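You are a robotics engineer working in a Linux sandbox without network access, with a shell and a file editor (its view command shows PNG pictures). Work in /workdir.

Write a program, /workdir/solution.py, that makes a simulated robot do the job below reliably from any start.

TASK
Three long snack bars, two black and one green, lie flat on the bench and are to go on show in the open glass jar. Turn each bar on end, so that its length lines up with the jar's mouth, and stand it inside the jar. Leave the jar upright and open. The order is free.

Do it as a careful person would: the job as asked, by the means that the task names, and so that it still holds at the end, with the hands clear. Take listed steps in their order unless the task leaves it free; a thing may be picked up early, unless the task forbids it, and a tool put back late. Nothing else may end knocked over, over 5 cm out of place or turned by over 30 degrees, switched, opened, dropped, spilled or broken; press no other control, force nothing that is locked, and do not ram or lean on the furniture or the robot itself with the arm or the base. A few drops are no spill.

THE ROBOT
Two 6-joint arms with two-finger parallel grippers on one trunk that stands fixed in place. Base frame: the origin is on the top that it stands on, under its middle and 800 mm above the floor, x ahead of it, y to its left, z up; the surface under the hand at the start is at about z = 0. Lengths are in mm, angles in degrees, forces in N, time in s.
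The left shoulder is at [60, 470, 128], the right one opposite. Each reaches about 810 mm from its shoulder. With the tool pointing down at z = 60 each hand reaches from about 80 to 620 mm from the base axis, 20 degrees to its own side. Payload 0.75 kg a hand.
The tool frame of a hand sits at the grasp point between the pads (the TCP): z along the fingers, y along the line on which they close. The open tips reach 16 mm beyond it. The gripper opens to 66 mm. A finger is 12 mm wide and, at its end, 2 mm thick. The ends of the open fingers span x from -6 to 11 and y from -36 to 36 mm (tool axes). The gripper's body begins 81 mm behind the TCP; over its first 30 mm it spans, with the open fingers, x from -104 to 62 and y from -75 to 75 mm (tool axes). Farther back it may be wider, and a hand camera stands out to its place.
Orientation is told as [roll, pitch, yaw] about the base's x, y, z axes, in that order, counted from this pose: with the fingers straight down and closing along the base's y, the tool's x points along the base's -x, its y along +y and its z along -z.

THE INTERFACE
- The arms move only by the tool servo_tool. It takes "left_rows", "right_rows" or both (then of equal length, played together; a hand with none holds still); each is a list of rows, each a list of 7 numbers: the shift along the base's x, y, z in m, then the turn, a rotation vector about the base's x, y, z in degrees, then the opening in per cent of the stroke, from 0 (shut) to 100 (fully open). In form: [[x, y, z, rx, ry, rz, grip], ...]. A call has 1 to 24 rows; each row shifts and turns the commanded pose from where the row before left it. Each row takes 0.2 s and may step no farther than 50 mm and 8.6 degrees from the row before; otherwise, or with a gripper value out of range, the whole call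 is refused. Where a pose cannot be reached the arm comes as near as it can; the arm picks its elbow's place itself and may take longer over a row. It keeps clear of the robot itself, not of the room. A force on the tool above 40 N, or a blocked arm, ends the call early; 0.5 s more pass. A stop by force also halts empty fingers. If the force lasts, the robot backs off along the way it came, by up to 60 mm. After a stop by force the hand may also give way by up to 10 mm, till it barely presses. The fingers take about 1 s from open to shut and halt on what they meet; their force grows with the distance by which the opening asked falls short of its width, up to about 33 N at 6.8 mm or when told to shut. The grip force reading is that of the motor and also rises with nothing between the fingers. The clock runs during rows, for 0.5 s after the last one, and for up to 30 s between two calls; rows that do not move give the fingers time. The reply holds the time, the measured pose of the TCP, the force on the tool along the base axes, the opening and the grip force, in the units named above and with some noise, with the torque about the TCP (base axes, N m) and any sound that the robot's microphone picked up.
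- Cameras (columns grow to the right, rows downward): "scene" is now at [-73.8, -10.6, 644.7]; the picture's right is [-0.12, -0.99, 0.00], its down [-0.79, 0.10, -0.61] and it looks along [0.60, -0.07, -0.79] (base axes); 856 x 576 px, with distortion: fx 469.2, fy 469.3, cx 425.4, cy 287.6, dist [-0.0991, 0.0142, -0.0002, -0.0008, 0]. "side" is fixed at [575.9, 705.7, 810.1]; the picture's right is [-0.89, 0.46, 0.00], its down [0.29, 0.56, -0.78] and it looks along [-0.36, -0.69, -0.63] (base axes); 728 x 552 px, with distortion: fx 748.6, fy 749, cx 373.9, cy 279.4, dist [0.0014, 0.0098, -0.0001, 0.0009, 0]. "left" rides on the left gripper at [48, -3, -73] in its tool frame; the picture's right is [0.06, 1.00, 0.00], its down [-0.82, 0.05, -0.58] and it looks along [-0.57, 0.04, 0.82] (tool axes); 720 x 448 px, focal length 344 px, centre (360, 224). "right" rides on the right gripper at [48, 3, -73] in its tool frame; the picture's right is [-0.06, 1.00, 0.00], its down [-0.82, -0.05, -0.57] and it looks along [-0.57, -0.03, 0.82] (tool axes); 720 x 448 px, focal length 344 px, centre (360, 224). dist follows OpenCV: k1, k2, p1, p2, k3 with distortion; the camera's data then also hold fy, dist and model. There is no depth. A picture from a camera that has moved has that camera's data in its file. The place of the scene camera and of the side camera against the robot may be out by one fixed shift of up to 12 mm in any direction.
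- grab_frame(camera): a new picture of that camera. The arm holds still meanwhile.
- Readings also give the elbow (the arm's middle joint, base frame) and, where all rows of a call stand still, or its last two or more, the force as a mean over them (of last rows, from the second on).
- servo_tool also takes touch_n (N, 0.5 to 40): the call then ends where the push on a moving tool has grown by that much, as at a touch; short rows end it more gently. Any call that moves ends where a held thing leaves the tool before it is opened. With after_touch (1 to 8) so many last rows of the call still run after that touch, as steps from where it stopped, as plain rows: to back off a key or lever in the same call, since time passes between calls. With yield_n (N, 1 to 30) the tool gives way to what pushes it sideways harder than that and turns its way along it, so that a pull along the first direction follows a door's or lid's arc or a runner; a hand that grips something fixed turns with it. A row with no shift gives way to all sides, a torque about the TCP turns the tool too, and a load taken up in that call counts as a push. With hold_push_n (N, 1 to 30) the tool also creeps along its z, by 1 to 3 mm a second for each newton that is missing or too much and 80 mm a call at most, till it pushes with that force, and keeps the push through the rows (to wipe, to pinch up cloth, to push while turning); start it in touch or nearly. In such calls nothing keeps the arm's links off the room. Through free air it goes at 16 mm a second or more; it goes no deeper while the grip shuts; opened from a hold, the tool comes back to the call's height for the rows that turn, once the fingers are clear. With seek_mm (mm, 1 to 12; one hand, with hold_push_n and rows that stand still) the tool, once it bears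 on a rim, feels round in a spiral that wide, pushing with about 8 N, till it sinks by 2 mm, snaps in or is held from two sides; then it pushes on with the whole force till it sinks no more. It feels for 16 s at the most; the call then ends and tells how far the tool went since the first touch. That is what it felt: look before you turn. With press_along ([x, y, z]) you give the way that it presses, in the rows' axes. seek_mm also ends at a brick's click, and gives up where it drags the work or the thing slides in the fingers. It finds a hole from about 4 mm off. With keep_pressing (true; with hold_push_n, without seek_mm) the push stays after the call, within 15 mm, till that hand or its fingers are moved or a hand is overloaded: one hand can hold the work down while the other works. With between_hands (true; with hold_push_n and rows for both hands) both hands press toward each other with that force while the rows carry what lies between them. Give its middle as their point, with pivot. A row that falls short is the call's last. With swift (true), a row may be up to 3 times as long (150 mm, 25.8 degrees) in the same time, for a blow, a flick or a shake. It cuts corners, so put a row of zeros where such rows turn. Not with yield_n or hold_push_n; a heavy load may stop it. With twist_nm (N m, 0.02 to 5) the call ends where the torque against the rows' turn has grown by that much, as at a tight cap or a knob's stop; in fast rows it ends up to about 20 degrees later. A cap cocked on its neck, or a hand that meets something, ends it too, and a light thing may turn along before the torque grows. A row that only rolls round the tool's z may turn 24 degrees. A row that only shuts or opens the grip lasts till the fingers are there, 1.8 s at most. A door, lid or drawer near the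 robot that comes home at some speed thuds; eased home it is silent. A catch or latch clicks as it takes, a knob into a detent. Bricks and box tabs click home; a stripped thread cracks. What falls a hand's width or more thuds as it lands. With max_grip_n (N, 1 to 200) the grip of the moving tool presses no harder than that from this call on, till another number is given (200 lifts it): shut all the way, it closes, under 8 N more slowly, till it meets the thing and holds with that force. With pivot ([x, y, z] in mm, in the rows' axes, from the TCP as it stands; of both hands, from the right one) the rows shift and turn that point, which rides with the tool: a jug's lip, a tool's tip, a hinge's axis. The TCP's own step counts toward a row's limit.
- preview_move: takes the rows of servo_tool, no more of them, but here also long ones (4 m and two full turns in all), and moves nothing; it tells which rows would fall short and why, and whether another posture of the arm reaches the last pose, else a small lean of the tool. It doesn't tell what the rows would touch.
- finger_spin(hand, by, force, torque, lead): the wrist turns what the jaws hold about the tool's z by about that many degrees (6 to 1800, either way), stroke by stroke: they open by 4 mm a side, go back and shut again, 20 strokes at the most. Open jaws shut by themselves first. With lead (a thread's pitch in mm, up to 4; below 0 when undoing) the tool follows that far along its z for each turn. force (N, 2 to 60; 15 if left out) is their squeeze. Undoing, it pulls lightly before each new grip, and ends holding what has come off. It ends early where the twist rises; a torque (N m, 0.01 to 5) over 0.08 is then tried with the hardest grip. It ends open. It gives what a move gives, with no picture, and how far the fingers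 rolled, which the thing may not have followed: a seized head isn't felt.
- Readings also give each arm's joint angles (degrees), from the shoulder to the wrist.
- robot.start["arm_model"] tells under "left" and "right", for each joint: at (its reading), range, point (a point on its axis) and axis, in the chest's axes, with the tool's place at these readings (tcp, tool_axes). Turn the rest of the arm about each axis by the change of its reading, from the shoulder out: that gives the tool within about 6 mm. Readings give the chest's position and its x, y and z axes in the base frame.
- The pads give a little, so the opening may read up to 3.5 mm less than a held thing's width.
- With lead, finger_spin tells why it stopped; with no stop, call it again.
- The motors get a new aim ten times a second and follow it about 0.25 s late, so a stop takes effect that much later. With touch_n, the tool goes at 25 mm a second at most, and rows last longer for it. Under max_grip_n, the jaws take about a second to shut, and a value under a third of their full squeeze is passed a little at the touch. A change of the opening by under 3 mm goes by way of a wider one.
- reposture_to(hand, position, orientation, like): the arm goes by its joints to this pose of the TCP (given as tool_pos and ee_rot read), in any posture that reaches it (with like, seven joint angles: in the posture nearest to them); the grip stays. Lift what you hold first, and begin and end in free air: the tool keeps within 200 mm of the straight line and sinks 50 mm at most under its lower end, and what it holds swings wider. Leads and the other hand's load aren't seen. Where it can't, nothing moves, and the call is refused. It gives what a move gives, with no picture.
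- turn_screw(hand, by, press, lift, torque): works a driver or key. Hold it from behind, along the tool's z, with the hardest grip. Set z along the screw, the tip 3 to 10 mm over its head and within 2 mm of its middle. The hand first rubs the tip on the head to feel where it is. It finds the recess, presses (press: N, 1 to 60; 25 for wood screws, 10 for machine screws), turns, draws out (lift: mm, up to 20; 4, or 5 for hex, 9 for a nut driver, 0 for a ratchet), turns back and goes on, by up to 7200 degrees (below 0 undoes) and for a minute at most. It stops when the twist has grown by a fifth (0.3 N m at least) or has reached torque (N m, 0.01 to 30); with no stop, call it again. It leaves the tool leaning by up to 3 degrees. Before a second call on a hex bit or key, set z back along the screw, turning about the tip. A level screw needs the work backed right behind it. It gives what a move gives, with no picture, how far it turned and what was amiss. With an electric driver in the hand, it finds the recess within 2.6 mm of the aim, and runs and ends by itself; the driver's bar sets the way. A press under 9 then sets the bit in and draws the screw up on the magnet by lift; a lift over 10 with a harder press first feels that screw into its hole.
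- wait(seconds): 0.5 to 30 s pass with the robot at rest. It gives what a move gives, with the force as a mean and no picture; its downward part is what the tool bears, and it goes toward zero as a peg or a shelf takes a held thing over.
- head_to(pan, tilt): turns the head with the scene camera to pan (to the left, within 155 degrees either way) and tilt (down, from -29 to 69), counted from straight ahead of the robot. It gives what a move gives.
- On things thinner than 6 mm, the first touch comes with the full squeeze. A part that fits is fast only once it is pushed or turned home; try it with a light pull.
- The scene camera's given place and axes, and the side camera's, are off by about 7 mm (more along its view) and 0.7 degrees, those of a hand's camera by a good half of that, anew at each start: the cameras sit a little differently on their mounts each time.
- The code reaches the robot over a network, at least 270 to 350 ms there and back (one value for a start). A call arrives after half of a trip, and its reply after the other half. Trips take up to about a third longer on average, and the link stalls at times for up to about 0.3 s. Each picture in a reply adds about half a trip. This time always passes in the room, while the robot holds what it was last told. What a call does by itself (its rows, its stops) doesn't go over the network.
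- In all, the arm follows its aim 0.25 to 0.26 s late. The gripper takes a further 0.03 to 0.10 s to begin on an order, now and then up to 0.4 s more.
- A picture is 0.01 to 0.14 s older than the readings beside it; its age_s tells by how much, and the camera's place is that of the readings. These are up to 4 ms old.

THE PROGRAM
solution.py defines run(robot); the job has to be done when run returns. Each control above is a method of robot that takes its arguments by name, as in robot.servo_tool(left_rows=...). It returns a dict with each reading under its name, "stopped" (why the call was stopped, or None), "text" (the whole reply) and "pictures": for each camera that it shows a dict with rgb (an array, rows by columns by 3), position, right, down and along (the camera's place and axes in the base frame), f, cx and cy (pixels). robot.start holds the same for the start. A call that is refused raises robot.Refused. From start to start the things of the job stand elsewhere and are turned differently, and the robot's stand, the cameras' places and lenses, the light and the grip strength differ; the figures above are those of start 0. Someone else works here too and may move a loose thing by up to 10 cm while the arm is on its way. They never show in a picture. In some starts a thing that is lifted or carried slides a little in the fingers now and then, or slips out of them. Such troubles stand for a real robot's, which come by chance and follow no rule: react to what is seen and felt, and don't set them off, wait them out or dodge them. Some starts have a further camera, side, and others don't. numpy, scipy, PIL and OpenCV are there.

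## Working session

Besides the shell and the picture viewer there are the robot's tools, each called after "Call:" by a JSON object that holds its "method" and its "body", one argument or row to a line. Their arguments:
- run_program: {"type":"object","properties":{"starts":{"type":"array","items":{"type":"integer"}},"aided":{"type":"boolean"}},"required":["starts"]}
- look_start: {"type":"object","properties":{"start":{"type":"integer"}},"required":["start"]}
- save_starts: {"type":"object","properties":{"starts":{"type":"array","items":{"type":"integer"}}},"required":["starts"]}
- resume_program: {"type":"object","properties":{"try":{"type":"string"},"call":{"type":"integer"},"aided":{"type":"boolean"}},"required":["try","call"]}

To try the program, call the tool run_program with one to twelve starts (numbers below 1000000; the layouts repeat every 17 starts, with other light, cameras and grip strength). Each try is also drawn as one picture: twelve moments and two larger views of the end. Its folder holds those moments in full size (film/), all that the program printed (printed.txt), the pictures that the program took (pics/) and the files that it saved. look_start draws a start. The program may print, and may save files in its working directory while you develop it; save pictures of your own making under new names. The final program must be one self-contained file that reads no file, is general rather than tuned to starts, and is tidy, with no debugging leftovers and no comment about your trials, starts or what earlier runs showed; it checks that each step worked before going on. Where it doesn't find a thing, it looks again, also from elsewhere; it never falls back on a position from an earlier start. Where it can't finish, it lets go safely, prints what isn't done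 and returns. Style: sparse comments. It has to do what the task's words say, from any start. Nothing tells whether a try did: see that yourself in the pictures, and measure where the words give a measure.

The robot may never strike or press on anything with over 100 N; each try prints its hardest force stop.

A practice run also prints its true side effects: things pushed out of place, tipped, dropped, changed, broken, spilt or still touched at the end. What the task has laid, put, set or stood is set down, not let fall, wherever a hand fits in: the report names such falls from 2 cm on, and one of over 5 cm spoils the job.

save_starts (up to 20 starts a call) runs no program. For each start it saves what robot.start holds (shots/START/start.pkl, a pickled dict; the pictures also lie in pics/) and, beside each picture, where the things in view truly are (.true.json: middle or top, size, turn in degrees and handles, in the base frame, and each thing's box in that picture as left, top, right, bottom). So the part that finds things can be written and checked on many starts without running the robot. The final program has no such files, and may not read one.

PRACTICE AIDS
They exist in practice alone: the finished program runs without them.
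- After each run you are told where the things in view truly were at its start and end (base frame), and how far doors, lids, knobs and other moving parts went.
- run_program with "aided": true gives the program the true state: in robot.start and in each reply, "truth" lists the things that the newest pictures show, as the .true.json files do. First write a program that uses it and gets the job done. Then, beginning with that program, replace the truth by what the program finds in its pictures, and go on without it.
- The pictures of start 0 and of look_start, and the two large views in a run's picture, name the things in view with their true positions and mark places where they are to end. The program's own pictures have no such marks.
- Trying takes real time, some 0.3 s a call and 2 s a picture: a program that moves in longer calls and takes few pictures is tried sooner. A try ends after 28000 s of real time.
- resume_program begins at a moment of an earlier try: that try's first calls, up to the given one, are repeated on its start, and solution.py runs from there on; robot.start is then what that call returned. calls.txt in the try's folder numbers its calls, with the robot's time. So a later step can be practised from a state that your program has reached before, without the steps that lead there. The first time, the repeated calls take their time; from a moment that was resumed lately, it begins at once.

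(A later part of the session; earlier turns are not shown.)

```bash
cd /workdir/dev; cat build.sh; wc -l p*.py; ls ../runs | tail -8
```

```text
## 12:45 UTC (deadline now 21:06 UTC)
final_v3 (retake of burnt-out pictures): 2017-2036 19/20. 2030 FAILED: jar tipped on withdrawal after bar 1
(fingers opened only to 34.9 of 39, jar touched), then find_jar took the green tub for the jar. dev/probe.py = resume probe.
12:58 cand_v4 = shallower slots (30/24/17), Arm.let_go ease-off, colourless+last in find_jar, stop if no jar; t_rel.py/t_rel2.py RUN = release width / jar motion
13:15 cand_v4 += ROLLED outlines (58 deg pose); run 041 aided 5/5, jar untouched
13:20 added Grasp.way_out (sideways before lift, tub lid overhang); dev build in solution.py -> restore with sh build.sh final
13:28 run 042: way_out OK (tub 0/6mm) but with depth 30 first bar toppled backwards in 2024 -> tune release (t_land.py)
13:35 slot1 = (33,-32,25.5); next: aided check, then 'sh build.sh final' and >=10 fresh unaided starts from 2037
cd /workdir/dev; cat p0_head.py p1_vis.py p2_scene.py p3_plan.py p4_job.py > main.py
if [ "$1" = final ]; then cp main.py ../solution.py; else cat main.py spy.py $2 > ../solution.py; fi
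   82 p0_head.py
  262 p1_vis.py
  143 p2_scene.py
  249 p3_plan.py
  528 p4_job.py
    4 pic.py
   11 probe.py
 1279 total
041_start1054
041_start2030
042_start1021
042_start2024
043_start1051
043_start1052
043_start1053
043_start2024
```

```bash
cd /workdir/dev; cat p0_head.py p3_plan.py
```

```text
"""Stands three snack bars on end in a glass jar.

Each bar is pinched at one end with the hand leaning far back, which leaves it hanging upright once
the hand leans over the jar. A bar that can't be taken so is first laid or slid somewhere better.
Lengths are in mm, angles in degrees, places in the base frame unless said otherwise.
"""
import itertools
from collections import Counter, namedtuple

import cv2
import numpy as np
from scipy import ndimage, optimize
from scipy.sparse import csgraph
from scipy.spatial.transform import Rotation

WANTED = Counter(black=2, green=1)
OUTLINE = {'black': 0.85, 'green': 0.6}  # how well a bar's outline fits where all of it shows
BAR_HALF, BAR_WIDTH, BAR_MID = 62.5, 34.0, 10.0
PINCH_AT = 13 - BAR_HALF
JAR_OUT, JAR_IN, JAR_TOP, JAR_FLOOR = 50.0, 46.5, 164.0, 4.0
TIP = np.array([3.5, 0, 16.0])  # the hand's frame sits here in the tool frame, between the fingertips
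STROKE = 66.0
SIGN = {'left': -1.0, 'right': 1.0}
EX, EY, UP = np.eye(3)

Bar = namedtuple('Bar', 'colour centre axes')


class Trouble(Exception):
    """A step did not go as planned."""


def norm(v):
    return np.linalg.norm(v, axis=-1)


def unit(v):
    return v / np.maximum(norm(v), 1e-9)[..., None]


def turn(axis, deg):
    """Rotation matrices about axis 0, 1 or 2."""
    a = np.radians(deg)
    i, j = (axis + 1) % 3, (axis + 2) % 3
    m = np.zeros(np.shape(a) + (3, 3))
    m[..., axis, axis] = 1
    m[..., i, i] = m[..., j, j] = np.cos(a)
    m[..., j, i], m[..., i, j] = np.sin(a), -np.sin(a)
    return m


def heading(az):
    return turn(2, az)[..., 0]


def azimuth(v):
    return np.degrees(np.arctan2(v[..., 1], v[..., 0]))


def wrap(deg, period=360):
    return (deg + period / 2) % period - period / 2


def flat(p):
    return p * (1, 1, 0)


def rotvec(m):
    return Rotation.from_matrix(m).as_rotvec(degrees=True)


def place(points, origin, axes):
    """Points of a body frame in the base frame, for one pose or many."""
    return origin[..., None, :] + points @ np.swapaxes(axes, -1, -2)


def segment_distance(points, a, b):
    d = b - a
    t = np.clip(((points - a) * d).sum(-1) / (d * d).sum(-1), 0, 1)
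    return norm(points - a - t[..., None] * d)


# ---------------------------------------------------------------- arms and free space

DOWN = np.diag([-1.0, 1.0, -1.0])
FLANGE = np.array([[0, 0, 1.0], [0, 1, 0], [-1, 0, 0]])
WRIST_TO_TIP = TIP + 200 * UP
LOW = np.array([-125, -70, 27, -167, 16, -167.0])
HIGH = np.array([125, 65, 170, 167, 119, 167.0])
HOME = np.array([0, -18, 86, 0, 112, 0.0])

Poses = namedtuple('Poses', 'pos axes')


def shoulder(side):
    return np.array([60, -470 * SIGN[side], 128.0])


def forward(side, q):
    """The hand's place and axes, the elbow and the wrist for these joint angles."""
    s = SIGN[side]
    upper = turn(2, s * q[..., 0]) @ turn(1, q[..., 1])
    fore = upper @ turn(1, q[..., 2] - 90)
    elbow = shoulder(side) + upper @ (60, 0, 300)
    wrist = elbow + 300 * fore[..., 0]
    axes = fore @ turn(0, s * q[..., 3]) @ turn(1, q[..., 4]) @ turn(0, s * q[..., 5]) @ FLANGE
    return wrist + axes @ WRIST_TO_TIP, axes, elbow, wrist


def inverse(side, pos, axes):
    """Joint angles with the wrist bent down; out of reach they lie outside LOW and HIGH."""
    s, upper, kink = SIGN[side], np.hypot(60, 300), np.arctan2(60, 300)
    wrist = pos - axes @ WRIST_TO_TIP - shoulder(side)
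    bend = np.arccos(np.clip((norm(wrist) ** 2 - upper ** 2 - 300 ** 2) / (600 * upper), -1, 1))
    lift = (np.arctan2(norm(flat(wrist)), wrist[..., 2]) - kink
            - np.arctan2(300 * np.sin(bend), upper + 300 * np.cos(bend)))
    fore = turn(2, azimuth(wrist)) @ turn(1, np.degrees(lift + bend + kink) - 90)
    m = np.swapaxes(fore, -1, -2) @ axes @ FLANGE.T
    return np.degrees(np.stack([
        s * np.radians(azimuth(wrist)), lift, bend + kink, s * np.arctan2(m[..., 1, 0], -m[..., 2, 0]),
        np.arccos(np.clip(m[..., 0, 0], -1, 1)), s * np.arctan2(m[..., 0, 1], m[..., 0, 2])], -1))


def slack(q):
    return np.minimum(q - LOW, HIGH - q).min(-1)


def hand_axes(tilt, roll=0, lean=0):
    """Fingers down, then tilted to point ahead along x, closing along y."""
    return turn(0, lean) @ turn(1, -tilt) @ DOWN @ turn(2, roll)


def placed(poses, origin, axes):
    return Poses(place(poses.pos, origin, axes), axes[..., None, :, :] @ poses.axes)


def hand_spheres(opening, load):
    """Rows of x, y, z and radius in the hand's frame; load is the pose there of a held bar."""
    rows = []
    for depth in (3, 12, 24, 40, 58, 78):
        r = min(1.5 + 0.24 * depth, 17)
        rows += [(a * (5 + 0.33 * depth - r), b * (opening / 2 + r), -depth, r) for a in (-1, 1) for b in (-1, 1)]
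    rows += [(x, y, -112, 22) for x in (-14, 10) for y in (-56, -19, 19, 56)]
    rows += [(42, -8, -102, 18), (42, 8, -102, 18), (-82, 0, -122, 27), (-50, 0, -130, 27), (-55, 0, -160, 27)]
    rows += [(0, 0, z, 40) for z in (-150, -185, -216)]
    if load is not None:
        rows += [(*(load.pos + load.axes @ (x, y, 0)), 10) for x in np.linspace(-53, 53, 6) for y in (-8, 8)]
    return np.array(rows)


def arm_spheres(side, q, hand):
    pos, axes, elbow, wrist = forward(side, q)
    t = np.linspace(0, 1, 8)[:, None]
    links = [a[..., None, :] + t * (b - a)[..., None, :] for a, b in ((wrist, elbow), (elbow, shoulder(side)))]
    centres = np.concatenate([place(hand[:, :3], pos, axes), links[0][..., 1:, :], links[1][..., :5, :]], -2)
    return centres, np.r_[hand[:, 3], [38] * 12], elbow, wrist


class Room:
    """What the arms have to keep clear of."""
    LEVELS = np.array([10, 25, 50, 75, 100, 125, 170, 450])

    def __init__(self, heights, jar=None, bars=()):
        self.jar, self.bars = jar, list(bars)
        below = np.r_[0, self.LEVELS[:-1]]
        layers = [cv2.distanceTransform((heights <= z).astype(np.uint8), cv2.DIST_L2, 5) for z in below]
        self.gaps = CELL * np.minimum(np.stack(layers, -1), 500)

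    def distance(self, points, without=()):
        x, z = points[..., 0], points[..., 2]
        found = [np.hypot(self.gaps[cell_of(points)], np.maximum(z[..., None] - self.LEVELS, 0)).min(-1),
                 np.hypot(np.maximum(525 - x, 0), np.maximum(270 - z, 0)),  # shelf and scale display
                 segment_distance(points, np.zeros(3), np.array([-110, 0, 620])) - 30]  # the head's post
        if self.jar is not None and not any(self.jar is thing for thing in without):
            found.append(np.hypot(np.maximum(norm(flat(points - self.jar)) - JAR_OUT, 0), np.maximum(z - JAR_TOP, 0)))
        found += [bar_distance(points, bar) for bar in self.bars if not any(bar is thing for thing in without)]
        return np.min(found, 0)

    def clearance(self, side, q, opening=STROKE, load=None, without=(), bench=False):
        """The least gap round an arm, with the other one at home."""
        hand = hand_spheres(opening, load)
        centres, radii, elbow, wrist = arm_spheres(side, q, hand)
        other = forward('left' if side == 'right' else 'right', HOME)
        gaps = np.minimum(self.distance(centres, without), segment_distance(centres, other[0], other[3]) - 115)
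        gaps = np.minimum(gaps, segment_distance(centres, other[2], other[3]) - 60)
        if bench:
            gaps = np.minimum(gaps, centres[..., 2])
        outer = np.flatnonzero(hand[:, 2] > -140)
        elbow, wrist = elbow[..., None, :], wrist[..., None, :]
        own = np.minimum(segment_distance(centres[..., outer, :], shoulder(side), elbow) - 45,
                         segment_distance(centres[..., outer, :], elbow, (wrist * 3 + elbow) / 4) - 15)
        foot = segment_distance(centres[..., outer, :], flat(shoulder(side)), shoulder(side) - 40 * UP) - 108
        return np.minimum((gaps - radii).min(-1), np.minimum(3 * (own - radii[outer]), foot - radii[outer]).min(-1))

    def margin(self, side, poses, need, **options):
        """For runs of poses: how much room is to spare, in mm of gap or degrees of joint travel."""
        q = inverse(side, *poses)
        margin = np.array(slack(q).min(-1))
        margin[np.abs(np.diff(q, axis=-2)).max((-1, -2), initial=0) > 90] = -1
        ok = margin > 0
        if ok.any():
            margin[ok] = np.minimum(margin[ok], (self.clearance(side, q[ok], **options) - need).min(-1))
        return margin

    def route(self, side, start, goal, **options):
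        """Joint waypoints of a short free way."""
        def gaps(q):
            return self.clearance(side, q, bench=True, **options)
        ends = gaps(np.array([start, goal]))
        weights = np.array([1, 1, 1, 0.4, 0.6, 0.25])

        def free(q):
            off = [norm((q - end) * weights) for end in (start, goal)]
            need = np.minimum(wish, np.minimum(ends[0] - 1 + 0.5 * off[0], ends[1] - 1 + 0.5 * off[1]))
            return gaps(q) >= need
        rng = np.random.default_rng(0)
        for wish, spread in ((50, 12), (35, 22), (20, 35)):
            nodes = start + rng.random((300, 1)) * (goal - start) + rng.normal(0, spread, (300, 6))
            nodes = np.clip(nodes, LOW, HIGH)
            nodes = np.concatenate([[start, goal], nodes[free(nodes)][:80]])
            cost = norm((nodes[:, None] - nodes) * weights) + 6
            for _ in range(250):
                before = csgraph.dijkstra(cost, indices=1, return_predecessors=True)[1]
                if before[0] < 0:
                    break
                way = [0]
                while way[-1] != 1:
                    way.append(before[way[-1]])
                blocked = [(a, b) for a, b in zip(way, way[1:])
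                           if not free(np.linspace(nodes[a], nodes[b], int(cost[a, b] / 1.5))).all()]
                if not blocked:
                    return nodes[way]
                for a, b in blocked:
                    cost[a, b] = cost[b, a] = 0
        raise Trouble(f'no free way for the {side} arm')


# ---------------------------------------------------------------- grasps, in the frame of the bar or jar

class Grasp:
    """The hand's poses on its way to a lying bar: high, looking, above and gripping; shut, it touches its back."""

    def __init__(self, along, tilt, lean=0, opening=STROKE, end_on=False):
        axes = hand_axes(tilt, 0, lean)
        height = 1 + 5 * np.sin(np.radians(abs(tilt))) + opening / 2 * np.sin(np.radians(abs(lean)))
        grip = np.array([along, 0, (8 if end_on else height) + (-BAR_MID if opening else BAR_MID)])
        above = grip + (22 if end_on else 38) * turn(0, lean) @ UP
        if end_on:
            look = np.array([-BAR_HALF - 28, 0, 45])
        else:
            look = -axes @ (camera_mount('left')[0] * (1, 0, 1) + 185 * turn(1, -27) @ UP)
        high = look + 80 * (UP if end_on else -axes @ UP)
        self.poses = Poses(np.array([high, look, above, grip]), np.array([axes] * 4))
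        self.load = Poses(-grip @ axes, axes.T)
        self.along, self.tilt, self.opening, self.end_on = along, tilt, opening, end_on
        self.cost = abs(along) / 12 + abs(tilt + 5) / 8 + abs(lean) / 2 + (STROKE - opening) / 4

    def level(self):
        """The same hold without a lean, as the bar sits once it is lifted."""
        return Grasp(self.along, self.tilt, 0, 56, self.end_on)

    def through(self, points, centre, axes):
        return placed(Poses(np.array(points), np.array([self.poses.axes[0]] * len(points))), centre, axes)

    def margin_down(self, room, side, centre, axes, bar):
        high, look, above, grip = self.poses.pos
        to_look = self.through([high, (high + look) / 2, look], centre, axes)
        to_grip = self.through([(look + above) / 2, above, grip], centre, axes)
        return np.minimum(room.margin(side, to_look, np.array([16, 16, 14]), without=[bar]),
                          room.margin(side, to_grip, np.array([6, 4, 3]), opening=self.opening, without=[bar]))

    def margin_up(self, room, side, centre, axes, bar):
        way = self.through(self.poses.pos[3] + np.outer([0, 50, 110], UP), centre, axes)
        if not self.opening:
            return room.margin(side, way, 5, opening=0, without=[bar])
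        return room.margin(side, way, np.array([-99, -99, 8]), opening=BAR_WIDTH, load=self.load, without=[bar])

    def margin(self, *where):
        return np.minimum(self.margin_down(*where), self.margin_up(*where))

    def way_out(self, room, side, centre, axes):
        """The small shift that gives the hand and the gripped bar the most room."""
        shifts = 16 * ring(12) + 10 * UP
        q = inverse(side, *self.through(self.poses.pos[3] + shifts, centre, axes))
        return axes @ shifts[room.clearance(side, q, BAR_WIDTH, self.load).argmax()]


PINCH = Grasp(PINCH_AT, 54, end_on=True)
LIFTS = [Grasp(along, tilt, lean, opening) for along, tilt, lean, opening in itertools.product(
    (0, -22, 22, -42, 42), (-5, -25, 15, 32, -40), (0, -15, 15), (STROKE, 52)) if not lean or abs(along) < 30]
DRAGS = [Grasp(along, tilt, lean, 0) for along, tilt, lean in itertools.product(
    (0, -24, 24), (-5, -30, 20, 40), (0, -15, 15, -28, 28))]

# Per bar: the fingertips' offset along the stack, their height over the mouth and the hand's tilt.
SLOTS = [[(6, 135, 36), (18, 50, 33), (26, 5, 29), (33, -32, 25.5)],
         [(-10, 135, 36), (-8, 70, 35), (8, 10, 30), (17, -24, 29)],
         [(-22, 135, 36), (-22, 60, 35), (-12, 15, 30), (-3, -17, 27)]]
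STEEP = (0, 6, 12, 18)
AZIMUTHS = np.arange(0, 360, 10.0)


def way_in(count, extra, droop=0):
    """The hand's poses from looking at the jar to letting go; extra tilt helps at long reach."""
    rows = np.array(SLOTS[count], float)
    rows += np.outer([1, 0.4, 0, 0], [-110 * np.radians(extra), 0, extra])
    rows += np.outer(np.maximum(droop, [0, 0, droop, droop]), [0, 1.2 * (droop > 0), 1])
    look = (-235 * np.tan(np.radians(14 + extra)), 150, 34 + extra)
    rows = np.vstack([look, rows])
    return Poses(rows[:, :1] * EX + rows[:, 1:2] * UP, hand_axes(rows[:, 2], 180))


def way_in_margin(room, side, az, count, extra):
    poses = placed(way_in(count, extra), room.jar + JAR_TOP * UP, turn(2, az))
    return room.margin(side, poses, 20, opening=BAR_WIDTH, without=[room.jar])


def overview():
    """The hand's pose for a look at the bench round the origin."""
    axes = hand_axes(-15)
    return Poses(-(camera_mount('left')[0] * (1, 0, 1) + 340 * turn(1, -22) @ UP)[None] @ axes.T, axes[None])


def staging_spots():
    x, y, az = np.meshgrid(np.arange(130, 471, 40.0), np.arange(-400, 401, 40.0), np.arange(0, 360, 15.0))
    return np.stack([x, y, BAR_MID + 0 * x], -1).reshape(-1, 3), turn(2, az.ravel())


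def flipped(bar):
    return bar.axes @ turn(2, np.array([0, 180]))
```

```bash
cd /workdir/dev; cat p4_job.py
```

```text
# ---------------------------------------------------------------- moving

class Arm:
    """One arm, moved and read in the frame between its fingertips."""

    def __init__(self, robot, side):
        self.robot, self.side = robot, side
        self.mount, self.mount_quality = camera_mount(side)[0], 0.55
        self.lean, self.lean_quality = np.eye(3), 0.4  # how the jar seems to lean when this arm is over it
        self.grasp = self.bar = None
        self.read(robot.start)
        self.opening = min(self.width, STROKE)

    def read(self, reply):
        self.axes = Rotation.from_euler('xyz', reply[f'{self.side}_ee_rot'], degrees=True).as_matrix() @ DOWN
        self.pos = reply[f'{self.side}_tool_pos'] + self.axes @ TIP
        self.joints = np.delete(reply[f'{self.side}_joint angles'], 2)
        self.width = reply[f'{self.side}_gripper_width']
        if self.grasp and not self.holds(self.grasp):
            self.grasp = None

    def holds(self, grasp):
        return self.opening == 0 and (BAR_WIDTH - 6 if grasp.end_on else BAR_MID) < self.width < BAR_WIDTH + 6

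    def check_hold(self):
        if not self.grasp:
            raise Trouble(f'the {self.bar.colour} bar has slipped out')

    def send(self, steps, **options):
        rows = [[*map(float, step), 100 * self.opening / STROKE] for step in steps]
        for i in range(0, len(rows), 24):
            reply = self.robot.servo_tool(**{f'{self.side}_rows': rows[i:i + 24]}, **options)
            self.read(reply)
            if reply['stopped']:
                if 'touch_n' in options:
                    return
                raise Trouble(f"the {self.side} arm stopped: {reply['stopped']}")

    def follow(self, pos, axes, step, **options):
        """Goes from the measured pose through closely spaced poses, step mm a row at the most."""
        tcp = pos - axes @ TIP
        turns = norm(rotvec(axes[1:] @ np.swapaxes(axes[:-1], 1, 2)))
        done = np.r_[0, np.cumsum(np.maximum(norm(np.diff(tcp, axis=0)) / step, turns / min(step / 3, 6.5)))]
        marks = np.searchsorted(done, np.linspace(0, done[-1], int(done[-1]) + 2)[1:-1])
        tcp = np.vstack([self.pos - self.axes @ TIP, tcp[marks], tcp[-1]])
        axes = np.concatenate([[self.axes], axes[marks], axes[-1:]])
        self.send(np.hstack([np.diff(tcp, axis=0) / 1000, rotvec(axes[1:] @ np.swapaxes(axes[:-1], 1, 2))]), **options)

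    def go(self, pos, axes=None, step=25, **options):
        t = np.linspace(0, 1, 400)[:, None]
        spin = np.zeros(3) if axes is None else rotvec(axes @ self.axes.T)
        self.follow(self.pos + t * (pos - self.pos),
                    Rotation.from_rotvec(t * spin, degrees=True).as_matrix() @ self.axes, step, **options)

    def settle(self, pos, axes, within, step=12):
        """Goes to a pose and takes up what the soft joints leave over."""
        for _ in range(4):
            self.go(pos, axes, step)
            if norm(pos - self.pos) < within and norm(rotvec(axes @ self.axes.T)) < 2.5:
                return
        if norm(pos - self.pos) > within + 6:
            raise Trouble(f'the {self.side} arm does not get where it should')

    def touch_down(self, pos, axes, beyond):
        """Sinks to a pose and a little farther, unless it meets something first."""
        self.go(pos + 28 * UP, axes, 8)
        self.go(pos - beyond * UP, axes, 2, touch_n=6)
        if self.pos[2] > pos[2] + 4:  # friction in the joints can pass for a light touch
            self.go(pos - beyond * UP, axes, 2, touch_n=15)

    def travel(self, room, goal):
        load = self.grasp and self.grasp.load
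        way = room.route(self.side, self.joints, goal, opening=self.width, load=load)
        q = np.concatenate([np.linspace(a, b, 400) for a, b in zip(way, way[1:])])
        self.follow(*forward(self.side, q)[:2], 36)

    def grip(self, opening):
        self.opening = opening
        self.send([np.zeros(6)], max_grip_n=18)

    def let_go(self):
        """Opens just wider than a bar; fingers that meet the jar ease off, or they would lift it."""
        self.grip(BAR_WIDTH + 5)
        if self.width < self.opening - 0.7:
            self.grip(self.width - 1)

    def look(self):
        # The exposure varies from picture to picture, and glass vanishes where the bench burns out.
        pictures = []
        while len(pictures) < 5 and min(map(burnt_out, pictures), default=1) > 0.1:
            pictures.append(self.robot.grab_frame(camera=self.side)['pictures'][self.side])
        picture = min(pictures, key=burnt_out)
        if self.width > 60:
            mount, quality = fit_mount(picture, self.side, self.width)
            if quality > self.mount_quality:
                self.mount, self.mount_quality = mount, quality
        return View(picture, self.pos + self.axes @ self.mount, camera_mount(self.side)[1] @ self.axes.T)

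    def sight_jar(self, view, mouth, span):
        """Where the hand's camera has the jar's mouth."""
        mouth, quality = fit_rim(view, mouth, self.lean, span)
        if quality < 0.3:
            raise Trouble('the jar is not seen where it was')
        lean, quality = fit_lean(view, mouth)
        if quality > self.lean_quality:
            self.lean, self.lean_quality = lean, quality
        return mouth

    def aim(self, way, i, mouth):
        """Where the mouth will seem to be from pose i of a way into the jar, and that pose."""
        pos, hand = placed(way, mouth, self.lean)
        # The lean is mostly an error of the wrist, which turns the view but not the path.
        drift = 0.65 * (np.eye(3) - self.lean) @ (pos[i] - self.pos)
        return mouth + drift, pos[i] + drift, hand[i]

    def fingers_in(self, view):
        """Mask of the fingers in a picture of this hand's camera."""
        finger = np.array([[x * (6 + 0.4 * depth), self.width / 2 + y * (2 + 0.6 * depth), -depth]
                           for x in (-1, 1) for y in (0, 1) for depth in (0, 65)])
        return np.any([view.cover(place(finger * (1, s, 1), self.pos, self.axes), 8) for s in (-1, 1)], 0)


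# ---------------------------------------------------------------- the job

HEAD_POSES = [(0, 62), (-25, 55), (25, 55)]
ROUNDS = 30


class Job:
    def __init__(self, robot):
        self.robot = robot
        self.arms = {side: Arm(robot, side) for side in SIGN}
        self.room = Room(np.where((GRID[..., 0] > 520) | (np.abs(GRID[..., 1]) > 640), 450, 170))
        self.heights = self.stack = self.head = self.eye = self.trying = None
        self.scene_fix = np.zeros(4)
        self.inside, self.failed = [], []
        self.shares = Counter()  # what the jar last showed of each colour
        self.upright = False
        self.squeeze = 0  # how far the hand may reach into the margin round low things

    def missing(self):
        return list((WANTED - Counter(self.inside)).elements())

    def holder(self):
        return next((arm for arm in self.arms.values() if arm.grasp), None)

    def failures(self, side, what, centre, direction):
        """How often this arm has failed at this very move."""
        count = np.zeros(np.broadcast_shapes(centre.shape, direction.shape)[:-1])
        for old_side, old_what, old_centre, old_direction in self.failed:
            if old_side == side and old_what == what:
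                count += (norm(centre - old_centre) < 20) & (norm(direction - old_direction) < 0.3)
        return count

    def park(self):
        for arm in self.arms.values():
            over_jar = self.room.jar is not None and norm(flat(arm.pos - self.room.jar)) < JAR_OUT
            height = JAR_TOP + 135 if over_jar else 130
            if arm.pos[2] < height - 20:
                arm.go(flat(arm.pos) + height * UP, step=20)
            if np.abs(arm.joints - HOME).max() > 12:
                arm.travel(self.room, HOME)

    # ------------------------------------------------------------ looking

    def scene(self, pan, tilt):
        if (pan, tilt) != self.head:
            self.robot.head_to(pan=pan, tilt=tilt)
            self.head = pan, tilt
        view = View(self.robot.grab_frame(camera='scene')['pictures']['scene'])
        fix, quality = fit_scene_camera(view)
        if quality > 0.6:
            self.scene_fix = fix
        view.pos, view.axes = view.pos + self.scene_fix[:3], view.axes @ turn(2, self.scene_fix[3]).T
        self.eye = view.pos
        return view

    def bars_in(self, view, jar, hidden=False):
        """The bars on the bench; a poor likeness will do for a missing one where the bench was bare."""
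        glassy = view.cover(jar_points(jar), 3).astype(np.float32)
        bars = []
        for rating, bar in find_bars(view, hidden):
            if self.inside and sample(glassy, view.project(bar_points(bar))).mean() > 0.6:
                continue
            lacking = self.missing().count(bar.colour) > [other.colour for other in bars].count(bar.colour)
            new = self.heights is not None and not self.heights[cell_of(bar.centre)]
            if rating > 0.7 or rating > 0.5 and lacking and new:
                bars.append(bar)
        return bars

    def survey(self):
        """Finds the jar and, if it stands, the bars on the bench and the room that is left round them."""
        for head in HEAD_POSES * 2:
            view = self.scene(*head)
            jar, quality = find_jar(view, self.room.jar)
            self.upright = quality > 0.5
            if self.upright:
                break
        else:
            return
        bars = self.bars_in(view, jar)
        heights = height_map(view, jar, bars, bool(self.inside))
        if self.heights is None:
            self.heights = heights
        heights = np.maximum(heights, self.heights)
        shrunk = ndimage.grey_erosion(heights, footprint=disc(self.squeeze / CELL))
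        self.room = Room(np.where(heights > 75, heights, shrunk), jar, bars)

    def look_over(self, target):
        """The bars that a hand's camera finds round a place on the bench."""
        poses = placed(overview(), flat(target), turn(2, AZIMUTHS))
        merit = np.array([np.minimum(self.room.margin(side, poses, 25), 10) for side in SIGN])
        if merit.max() < 0:
            return []
        j, k = np.unravel_index((merit - np.abs(wrap(AZIMUTHS)) / 50 - 99 * (merit < 0)).argmax(), merit.shape)
        arm = list(self.arms.values())[j]
        arm.grip(STROKE)
        arm.travel(self.room, inverse(arm.side, poses.pos[k, 0], poses.axes[k, 0]))
        view = arm.look()
        bars = self.bars_in(view, self.room.jar, arm.fingers_in(view))
        self.park()
        return bars

    def search(self):
        """Looks for bars with the head turned, then with the hands: behind the jar and all over the bench."""
        jar = self.room.jar
        for head in HEAD_POSES[1:]:
            bars = self.bars_in(self.scene(*head), jar)
            if bars:
                return bars
        targets = [(x, y, 0) for y in (150, -150, 420, -420) for x in (200, 420)]
        for target in np.array([jar + 130 * unit(flat(jar - self.eye)), *targets]):
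            bars = self.look_over(target)
            if bars:
                return self.look_over(bars[0].centre) or bars
        return []

    # ------------------------------------------------------------ choosing

    def entries(self):
        """For each arm and each direction of the stack: what it costs to go in so, and the extra tilt."""
        count = min(len(self.inside), 2)
        costs = {}
        for side in SIGN:
            margin = np.array([np.min([way_in_margin(self.room, side, AZIMUTHS, k, extra) for k in range(count, 3)], 0)
                               for extra in STEEP])
            cost = np.where(margin > 0, np.array(STEEP)[:, None] / 3 + np.maximum(12 - margin, 0) / 2, np.inf)
            cost += 20 * self.failures(side, 'stand', self.room.jar, heading(AZIMUTHS))
            if self.inside:
                cost += (wrap(AZIMUTHS - self.stack) / 5) ** 2
            costs[side] = cost.min(0), np.take(STEEP, cost.argmin(0))
        return costs

    def choose(self):
        """Bars with the arm that is to stand them and their axes for a pinch where they lie, the best first."""
        room, entries = self.room, self.entries()
        pinches, cost = {}, np.zeros((len(room.bars), 2, len(AZIMUTHS)))
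        for (i, bar), (j, side) in itertools.product(enumerate(room.bars), enumerate(SIGN)):
            axes = flipped(bar)
            margin = PINCH.margin(room, side, bar.centre, axes, bar)
            failures = self.failures(side, PINCH, bar.centre, axes[..., 0])
            price = np.where((margin > 0) & (failures < 2), np.maximum(8 - margin, 0) + 10 * failures, np.inf)
            pinches[i, j] = axes[price.argmin()] if price.min() < 20 else None
            cost[i, j] = entries[side][0] + min(price.min(), 20)
        if not self.inside:
            self.stack = AZIMUTHS[cost.min(1).sum(0).argmin()]
            cost += (wrap(AZIMUTHS - self.stack) / 5) ** 2
        cost = cost.min(2)
        order = sorted(np.ndindex(cost.shape), key=lambda ij: cost[ij])
        return [(room.bars[i], list(SIGN)[j], pinches[i, j]) for i, j in order if np.isfinite(cost[i, j])]

    def spots_for(self, side, bar):
        """Free places in plain view from which this arm can pinch a bar, and how good they are."""
        centres, axes = staging_spots()
        body = place(np.outer(np.linspace(-55, 55, 5), EX), centres, axes)
        gap = self.room.distance(body, [bar]).min(-1) - 40
        sight = np.min([self.room.distance(body + t * (self.eye - body), [bar]) for t in (0.1, 0.17, 0.24)], (0, -1))
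        free = (gap > 0) & (sight > 10) & (self.failures(side, PINCH, centres, axes[..., 0]) == 0)
        centres, axes = centres[free], axes[free]
        margin = np.minimum(np.minimum(PINCH.margin(self.room, side, centres, axes, bar), gap[free]), 25)
        good = margin > min(8, margin.max(initial=0) / 2)
        return centres[good], axes[good], margin[good]

    def best_spot(self, side, grasp, spots, bar, start, start_axes):
        """The merit, middle and axes of the spot that is best reached with this hold."""
        centres, axes, merit = spots
        if not len(centres):
            return None
        centres, axes, merit = np.tile(centres, (2, 1)), np.concatenate([axes, axes @ turn(2, 180)]), np.tile(merit, 2)
        margin = grasp.level().margin(self.room, side, centres, axes, bar)
        spin = np.abs(wrap(azimuth(axes[..., 0]) - azimuth(start_axes[:, 0])))
        merit = merit + np.minimum(margin, 15) - norm(centres - start) / 25 - spin / 30
        merit[(margin < 2) | (self.failures(side, 'lay', centres, axes[..., 0]) > 0)] = -np.inf
        k = merit.argmax()
        return (merit[k], centres[k], axes[k]) if np.isfinite(merit[k]) else None

    def plan_shift(self, bar, to_side):
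        """How to move a bar to where an arm can pinch it: the arm, its grasp and the bar's axes and goal."""
        spots = self.spots_for(to_side, bar)
        plans = []
        for side in SIGN:
            grasps = []
            for grasp in LIFTS:
                for axes, margin in zip(flipped(bar), grasp.margin(self.room, side, bar.centre, flipped(bar), bar)):
                    if margin > 0 and not self.failures(side, grasp, bar.centre, axes[:, 0]):
                        grasps.append((1.5 * min(margin, 12) - grasp.cost, grasp, axes))
            for merit, grasp, axes in sorted(grasps, key=lambda g: -g[0])[:4]:
                spot = self.best_spot(side, grasp, spots, bar, bar.centre, axes)
                if spot:
                    plans.append((merit + spot[0], side, grasp, axes, spot[1:]))
        return max(plans, key=lambda plan: plan[0])[1:] if plans else None

    def plan_drag(self, bar):
        """How to slide a hemmed-in bar into the open: the arm, its touch, the bar's axes and the shift."""
        shifts = np.concatenate([length * ring(16) for length in (45, 90)])
        gaps = self.room.distance(bar_outline(bar) + np.linspace(0, shifts, 7)[..., None, :], [bar])
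        shifts = shifts[(gaps >= np.minimum(gaps[0], 12) - 1).all((0, 2))]
        if not len(shifts):
            return None
        ends = bar.centre + shifts
        room_after = np.max([grasp.margin(self.room, side, ends, axes, bar)
                             for grasp in LIFTS if grasp.cost < 3 for side in SIGN for axes in flipped(bar)], 0)
        merit = 2 * np.clip(room_after, 0, 25) - norm(ends - 280 * EX) / 10 - norm(shifts) / 20
        plans = []
        for side, grasp, axes in itertools.product(SIGN, DRAGS, flipped(bar)):
            margin = grasp.margin_down(self.room, side, bar.centre, axes, bar)
            if margin > 0 and not self.failures(side, grasp, bar.centre, axes[:, 0]):
                margin = np.minimum(margin, grasp.margin_up(self.room, side, ends, axes, bar))
                plans += [(merit[k] + 1.5 * min(margin[k], 12) - grasp.cost, side, grasp, axes, shifts[k])
                          for k in np.flatnonzero(margin > 0)]
        return max(plans, key=lambda plan: plan[0])[1:] if plans else None

    # ------------------------------------------------------------ handling

    def sight_bar(self, arm, bar, end_on):
        """Where the hand's camera has the bar, and how well it fits."""
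        view = arm.look()
        seen, quality = fit_bar(view, bar, [46, 46, 28, 8, 9, 13], FROM_BEHIND if end_on else FROM_ABOVE, 60000)
        if end_on:
            return seen, quality
        if quality < 0.5:
            raised = bar._replace(centre=bar.centre + 7 * UP)
            fits = [fit_bar(view, raised, [40, 40, 12, 0, 0, 20], outline, 20000) for outline in ROLLED]
            seen, quality = max(fits, key=lambda fit: fit[1])
            seen = seen._replace(centre=seen.centre - 7 * UP)
        return seen._replace(axes=turn(2, azimuth(seen.axes[:, 0]))), quality

    def reach(self, arm, bar, axes, grasp):
        """Looks at a bar from close by and brings the fingers to it."""
        self.trying = arm.side, grasp, bar.centre, axes[:, 0]
        planned, hand = placed(grasp.poses, bar.centre, axes)
        arm.bar = bar._replace(axes=axes)
        arm.grip(STROKE)
        arm.travel(self.room, inverse(arm.side, planned[0], hand[0]))
        arm.settle(planned[1], hand[1], 8, 20)
        seen, quality = self.sight_bar(arm, arm.bar, grasp.end_on)
        pos, hand = placed(grasp.poses, seen.centre, seen.axes)
        # An offset that shows a second time is the arm's own error.
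        if quality < 0.5 or norm(pos[3] - planned[3]) > (42 if self.failures(*self.trying) else 30):
            raise Trouble(f'the {bar.colour} bar is not seen where it was')
        if grasp.opening < STROKE:
            arm.grip(grasp.opening)
        arm.settle(pos[2], hand[2], 4)
        if grasp.end_on:
            seen, quality = fit_bar(arm.look(), seen, [9, 9, 7, 4, 5, 5], FROM_BEHIND, 8000)
            if quality < 0.5:
                raise Trouble(f'the {bar.colour} bar is not seen where it was')
            arm.settle(placed(grasp.poses, seen.centre, seen.axes).pos[3], hand[3], 2.5, 8)
        else:
            arm.touch_down(pos[3], hand[3], 8)

    def drag(self, arm, bar, axes, grasp, shift):
        """Slides a bar over the bench with the shut fingers on its back."""
        self.reach(arm, bar, axes, grasp)
        self.failed.append(self.trying)  # counts only if the bar is found in the same place again
        arm.send(np.zeros((8, 6)), hold_push_n=4)
        arm.go(arm.pos + shift, step=4, hold_push_n=4, press_along=[0, 0, -1])
        arm.go(arm.pos + 110 * UP, step=20)

    def take(self, arm, bar, axes, grasp):
        """Grips a bar and lifts it."""
        self.reach(arm, bar, axes, grasp)
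        arm.grip(0)
        if not arm.holds(grasp):
            arm.go(arm.pos + 14 * UP)
            arm.grip(grasp.opening)
            raise Trouble(f'the fingers missed the {bar.colour} bar')
        arm.grasp = grasp
        self.room.bars = [other for other in self.room.bars if other is not bar]
        if self.room.distance(bar_outline(bar)).min() < 15:  # a lid may overhang it
            arm.go(arm.pos + grasp.way_out(self.room, arm.side, bar.centre, axes), step=8)
        arm.go(arm.pos + 110 * UP, step=20)
        arm.check_hold()

    def lay(self, arm, centre, axes):
        """Sets the held bar down; one that stands on its edge is then nudged from both sides to tip it flat."""
        self.trying = arm.side, 'lay', centre, axes[:, 0]
        grasp = arm.grasp.level()
        pos, hand = placed(grasp.poses, centre, axes)
        arm.travel(self.room, inverse(arm.side, pos[3] + 110 * UP, hand[3]))
        arm.settle(pos[3] + 50 * UP, hand[3], 6, 20)
        arm.touch_down(pos[3], hand[3], 14)
        on_edge = arm.width < BAR_WIDTH - 3
        arm.grip(40 if on_edge else 56)
        if on_edge:
            start = arm.pos + 15 * UP
            for push in (0, 26, -26, -14):
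                arm.settle(start + push * axes[:, 1], hand[3], 3, 6)
        arm.go(arm.pos + 120 * UP)

    def put_down(self, arm):
        """Lays the held bar where it can be taken anew, or else back where it was."""
        entries = self.entries()
        for side in sorted(SIGN, key=lambda side: entries[side][0].min()):
            spot = self.best_spot(arm.side, arm.grasp, self.spots_for(side, None), None, arm.bar.centre, arm.bar.axes)
            if spot:
                return self.lay(arm, *spot[1:])
        self.lay(arm, arm.bar.centre, arm.bar.axes)

    def stand(self, arm):
        """Brings the pinched bar over the jar and stands it inside."""
        cost, extra = self.entries()[arm.side]
        k = (cost + (wrap(AZIMUTHS - self.stack) / 5) ** 2).argmin()
        if not np.isfinite(cost[k]):
            return self.put_down(arm)
        self.trying = arm.side, 'stand', self.room.jar, heading(AZIMUTHS[k])
        slot, mouth, axes = min(len(self.inside), 2), self.room.jar + JAR_TOP * UP, turn(2, AZIMUTHS[k])
        pos, hand = placed(way_in(slot, extra[k]), mouth, axes)
        arm.travel(self.room, inverse(arm.side, pos[0], hand[0]))
        arm.settle(pos[0], hand[0], 10, 20)
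        view = arm.look()
        droop = fit_droop(view, arm.pos + arm.axes @ PINCH.load.pos, arm.axes @ PINCH.load.axes)
        return self.lower(arm, placed(way_in(slot, extra[k], droop), np.zeros(3), axes), arm.sight_jar(view, mouth, 34))

    def lower(self, arm, way, mouth):
        """Lowers the bar into the jar by sight, lets go and sees that it is in."""
        try:
            for i, within, step, span in ((1, 4, 20, 22), (2, 4, 10, 15), (3, 2.5, 10, 15)):
                for _ in range(2):
                    expected, pos, hand = arm.aim(way, i, mouth)
                    arm.settle(pos, hand, within, step)
                    mouth = arm.sight_jar(arm.look(), expected, span)
                    if norm(mouth - expected) < 12:
                        break
            mouth, pos, hand = arm.aim(way, 4, mouth)
            arm.go(0.4 * arm.pos + 0.6 * pos, hand, 8)
            arm.go(pos, hand, 5)
        except Trouble as trouble:
            if arm.grasp:
                raise
            print(trouble)
        # After a slip, only a gain in its colour shows that the bar has come down inside.
        colour = arm.bar.colour
        least = 0.02 + (0 if arm.grasp else self.shares[colour])
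        arm.let_go()
        for i, step, opening in ((3, 10, arm.opening), (1, 25, BAR_WIDTH + 5), (0, 25, STROKE)):
            if i == 0 or arm.pos[2] < mouth[2] + way.pos[i, 2]:
                mouth, pos, hand = arm.aim(way, i, mouth)
                arm.opening = opening
                arm.go(pos, hand, step)
        view = arm.look()
        self.shares = contents(view, fit_rim(view, mouth, arm.lean, 15)[0], arm.lean)
        if self.shares[colour] < least:
            raise Trouble(f'the {colour} bar is not to be seen in the jar')
        self.inside.append(colour)

    def fetch(self):
        """Stands a bar in the jar, or moves one to where it can be pinched."""
        for bar, side, axes in self.choose():
            if axes is not None:
                self.take(self.arms[side], bar, axes, PINCH)
                return self.stand(self.arms[side])
            plan = self.plan_shift(bar, side)
            if plan:
                side, grasp, axes, spot = plan
                self.take(self.arms[side], bar, axes, grasp)
                return self.lay(self.arms[side], *spot)
        for bar in self.room.bars:
            plan = self.plan_drag(bar)
            if plan:
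                side, grasp, axes, shift = plan
                return self.drag(self.arms[side], bar, axes, grasp, shift)
        self.squeeze += 6
        raise Trouble('no way was found to take a bar')

    def step(self):
        """Takes stock and makes the next move; returns True when none is left."""
        self.park()
        self.survey()
        if not self.upright:
            return True
        arm = self.holder()
        if arm:
            return self.stand(arm) if arm.grasp is PINCH else self.put_down(arm)
        if self.missing() and not self.room.bars:
            self.room.bars = self.search()
        if not self.room.bars or self.squeeze > 12:
            return True
        return self.fetch()

    def leave(self):
        """Puts back what is still held and clears the hands away."""
        arm = self.holder()
        if arm:
            self.lay(arm, arm.bar.centre, arm.bar.axes)
        self.park()
        return True

    def repeat(self, move, rounds):
        for _ in range(rounds):
            self.trying = None
            try:
                if move():
                    return
            except (Trouble, self.robot.Refused) as trouble:
                print(trouble)
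                if self.trying:
                    self.failed.append(self.trying)


def run(robot):
    job = Job(robot)
    job.repeat(job.step, ROUNDS)
    job.repeat(job.leave, 3)
    if job.missing():
        print('Not done: these bars are not in the jar:', ', '.join(job.missing()))
    if not job.upright:
        print('Not done: the jar was not seen standing upright.')
```

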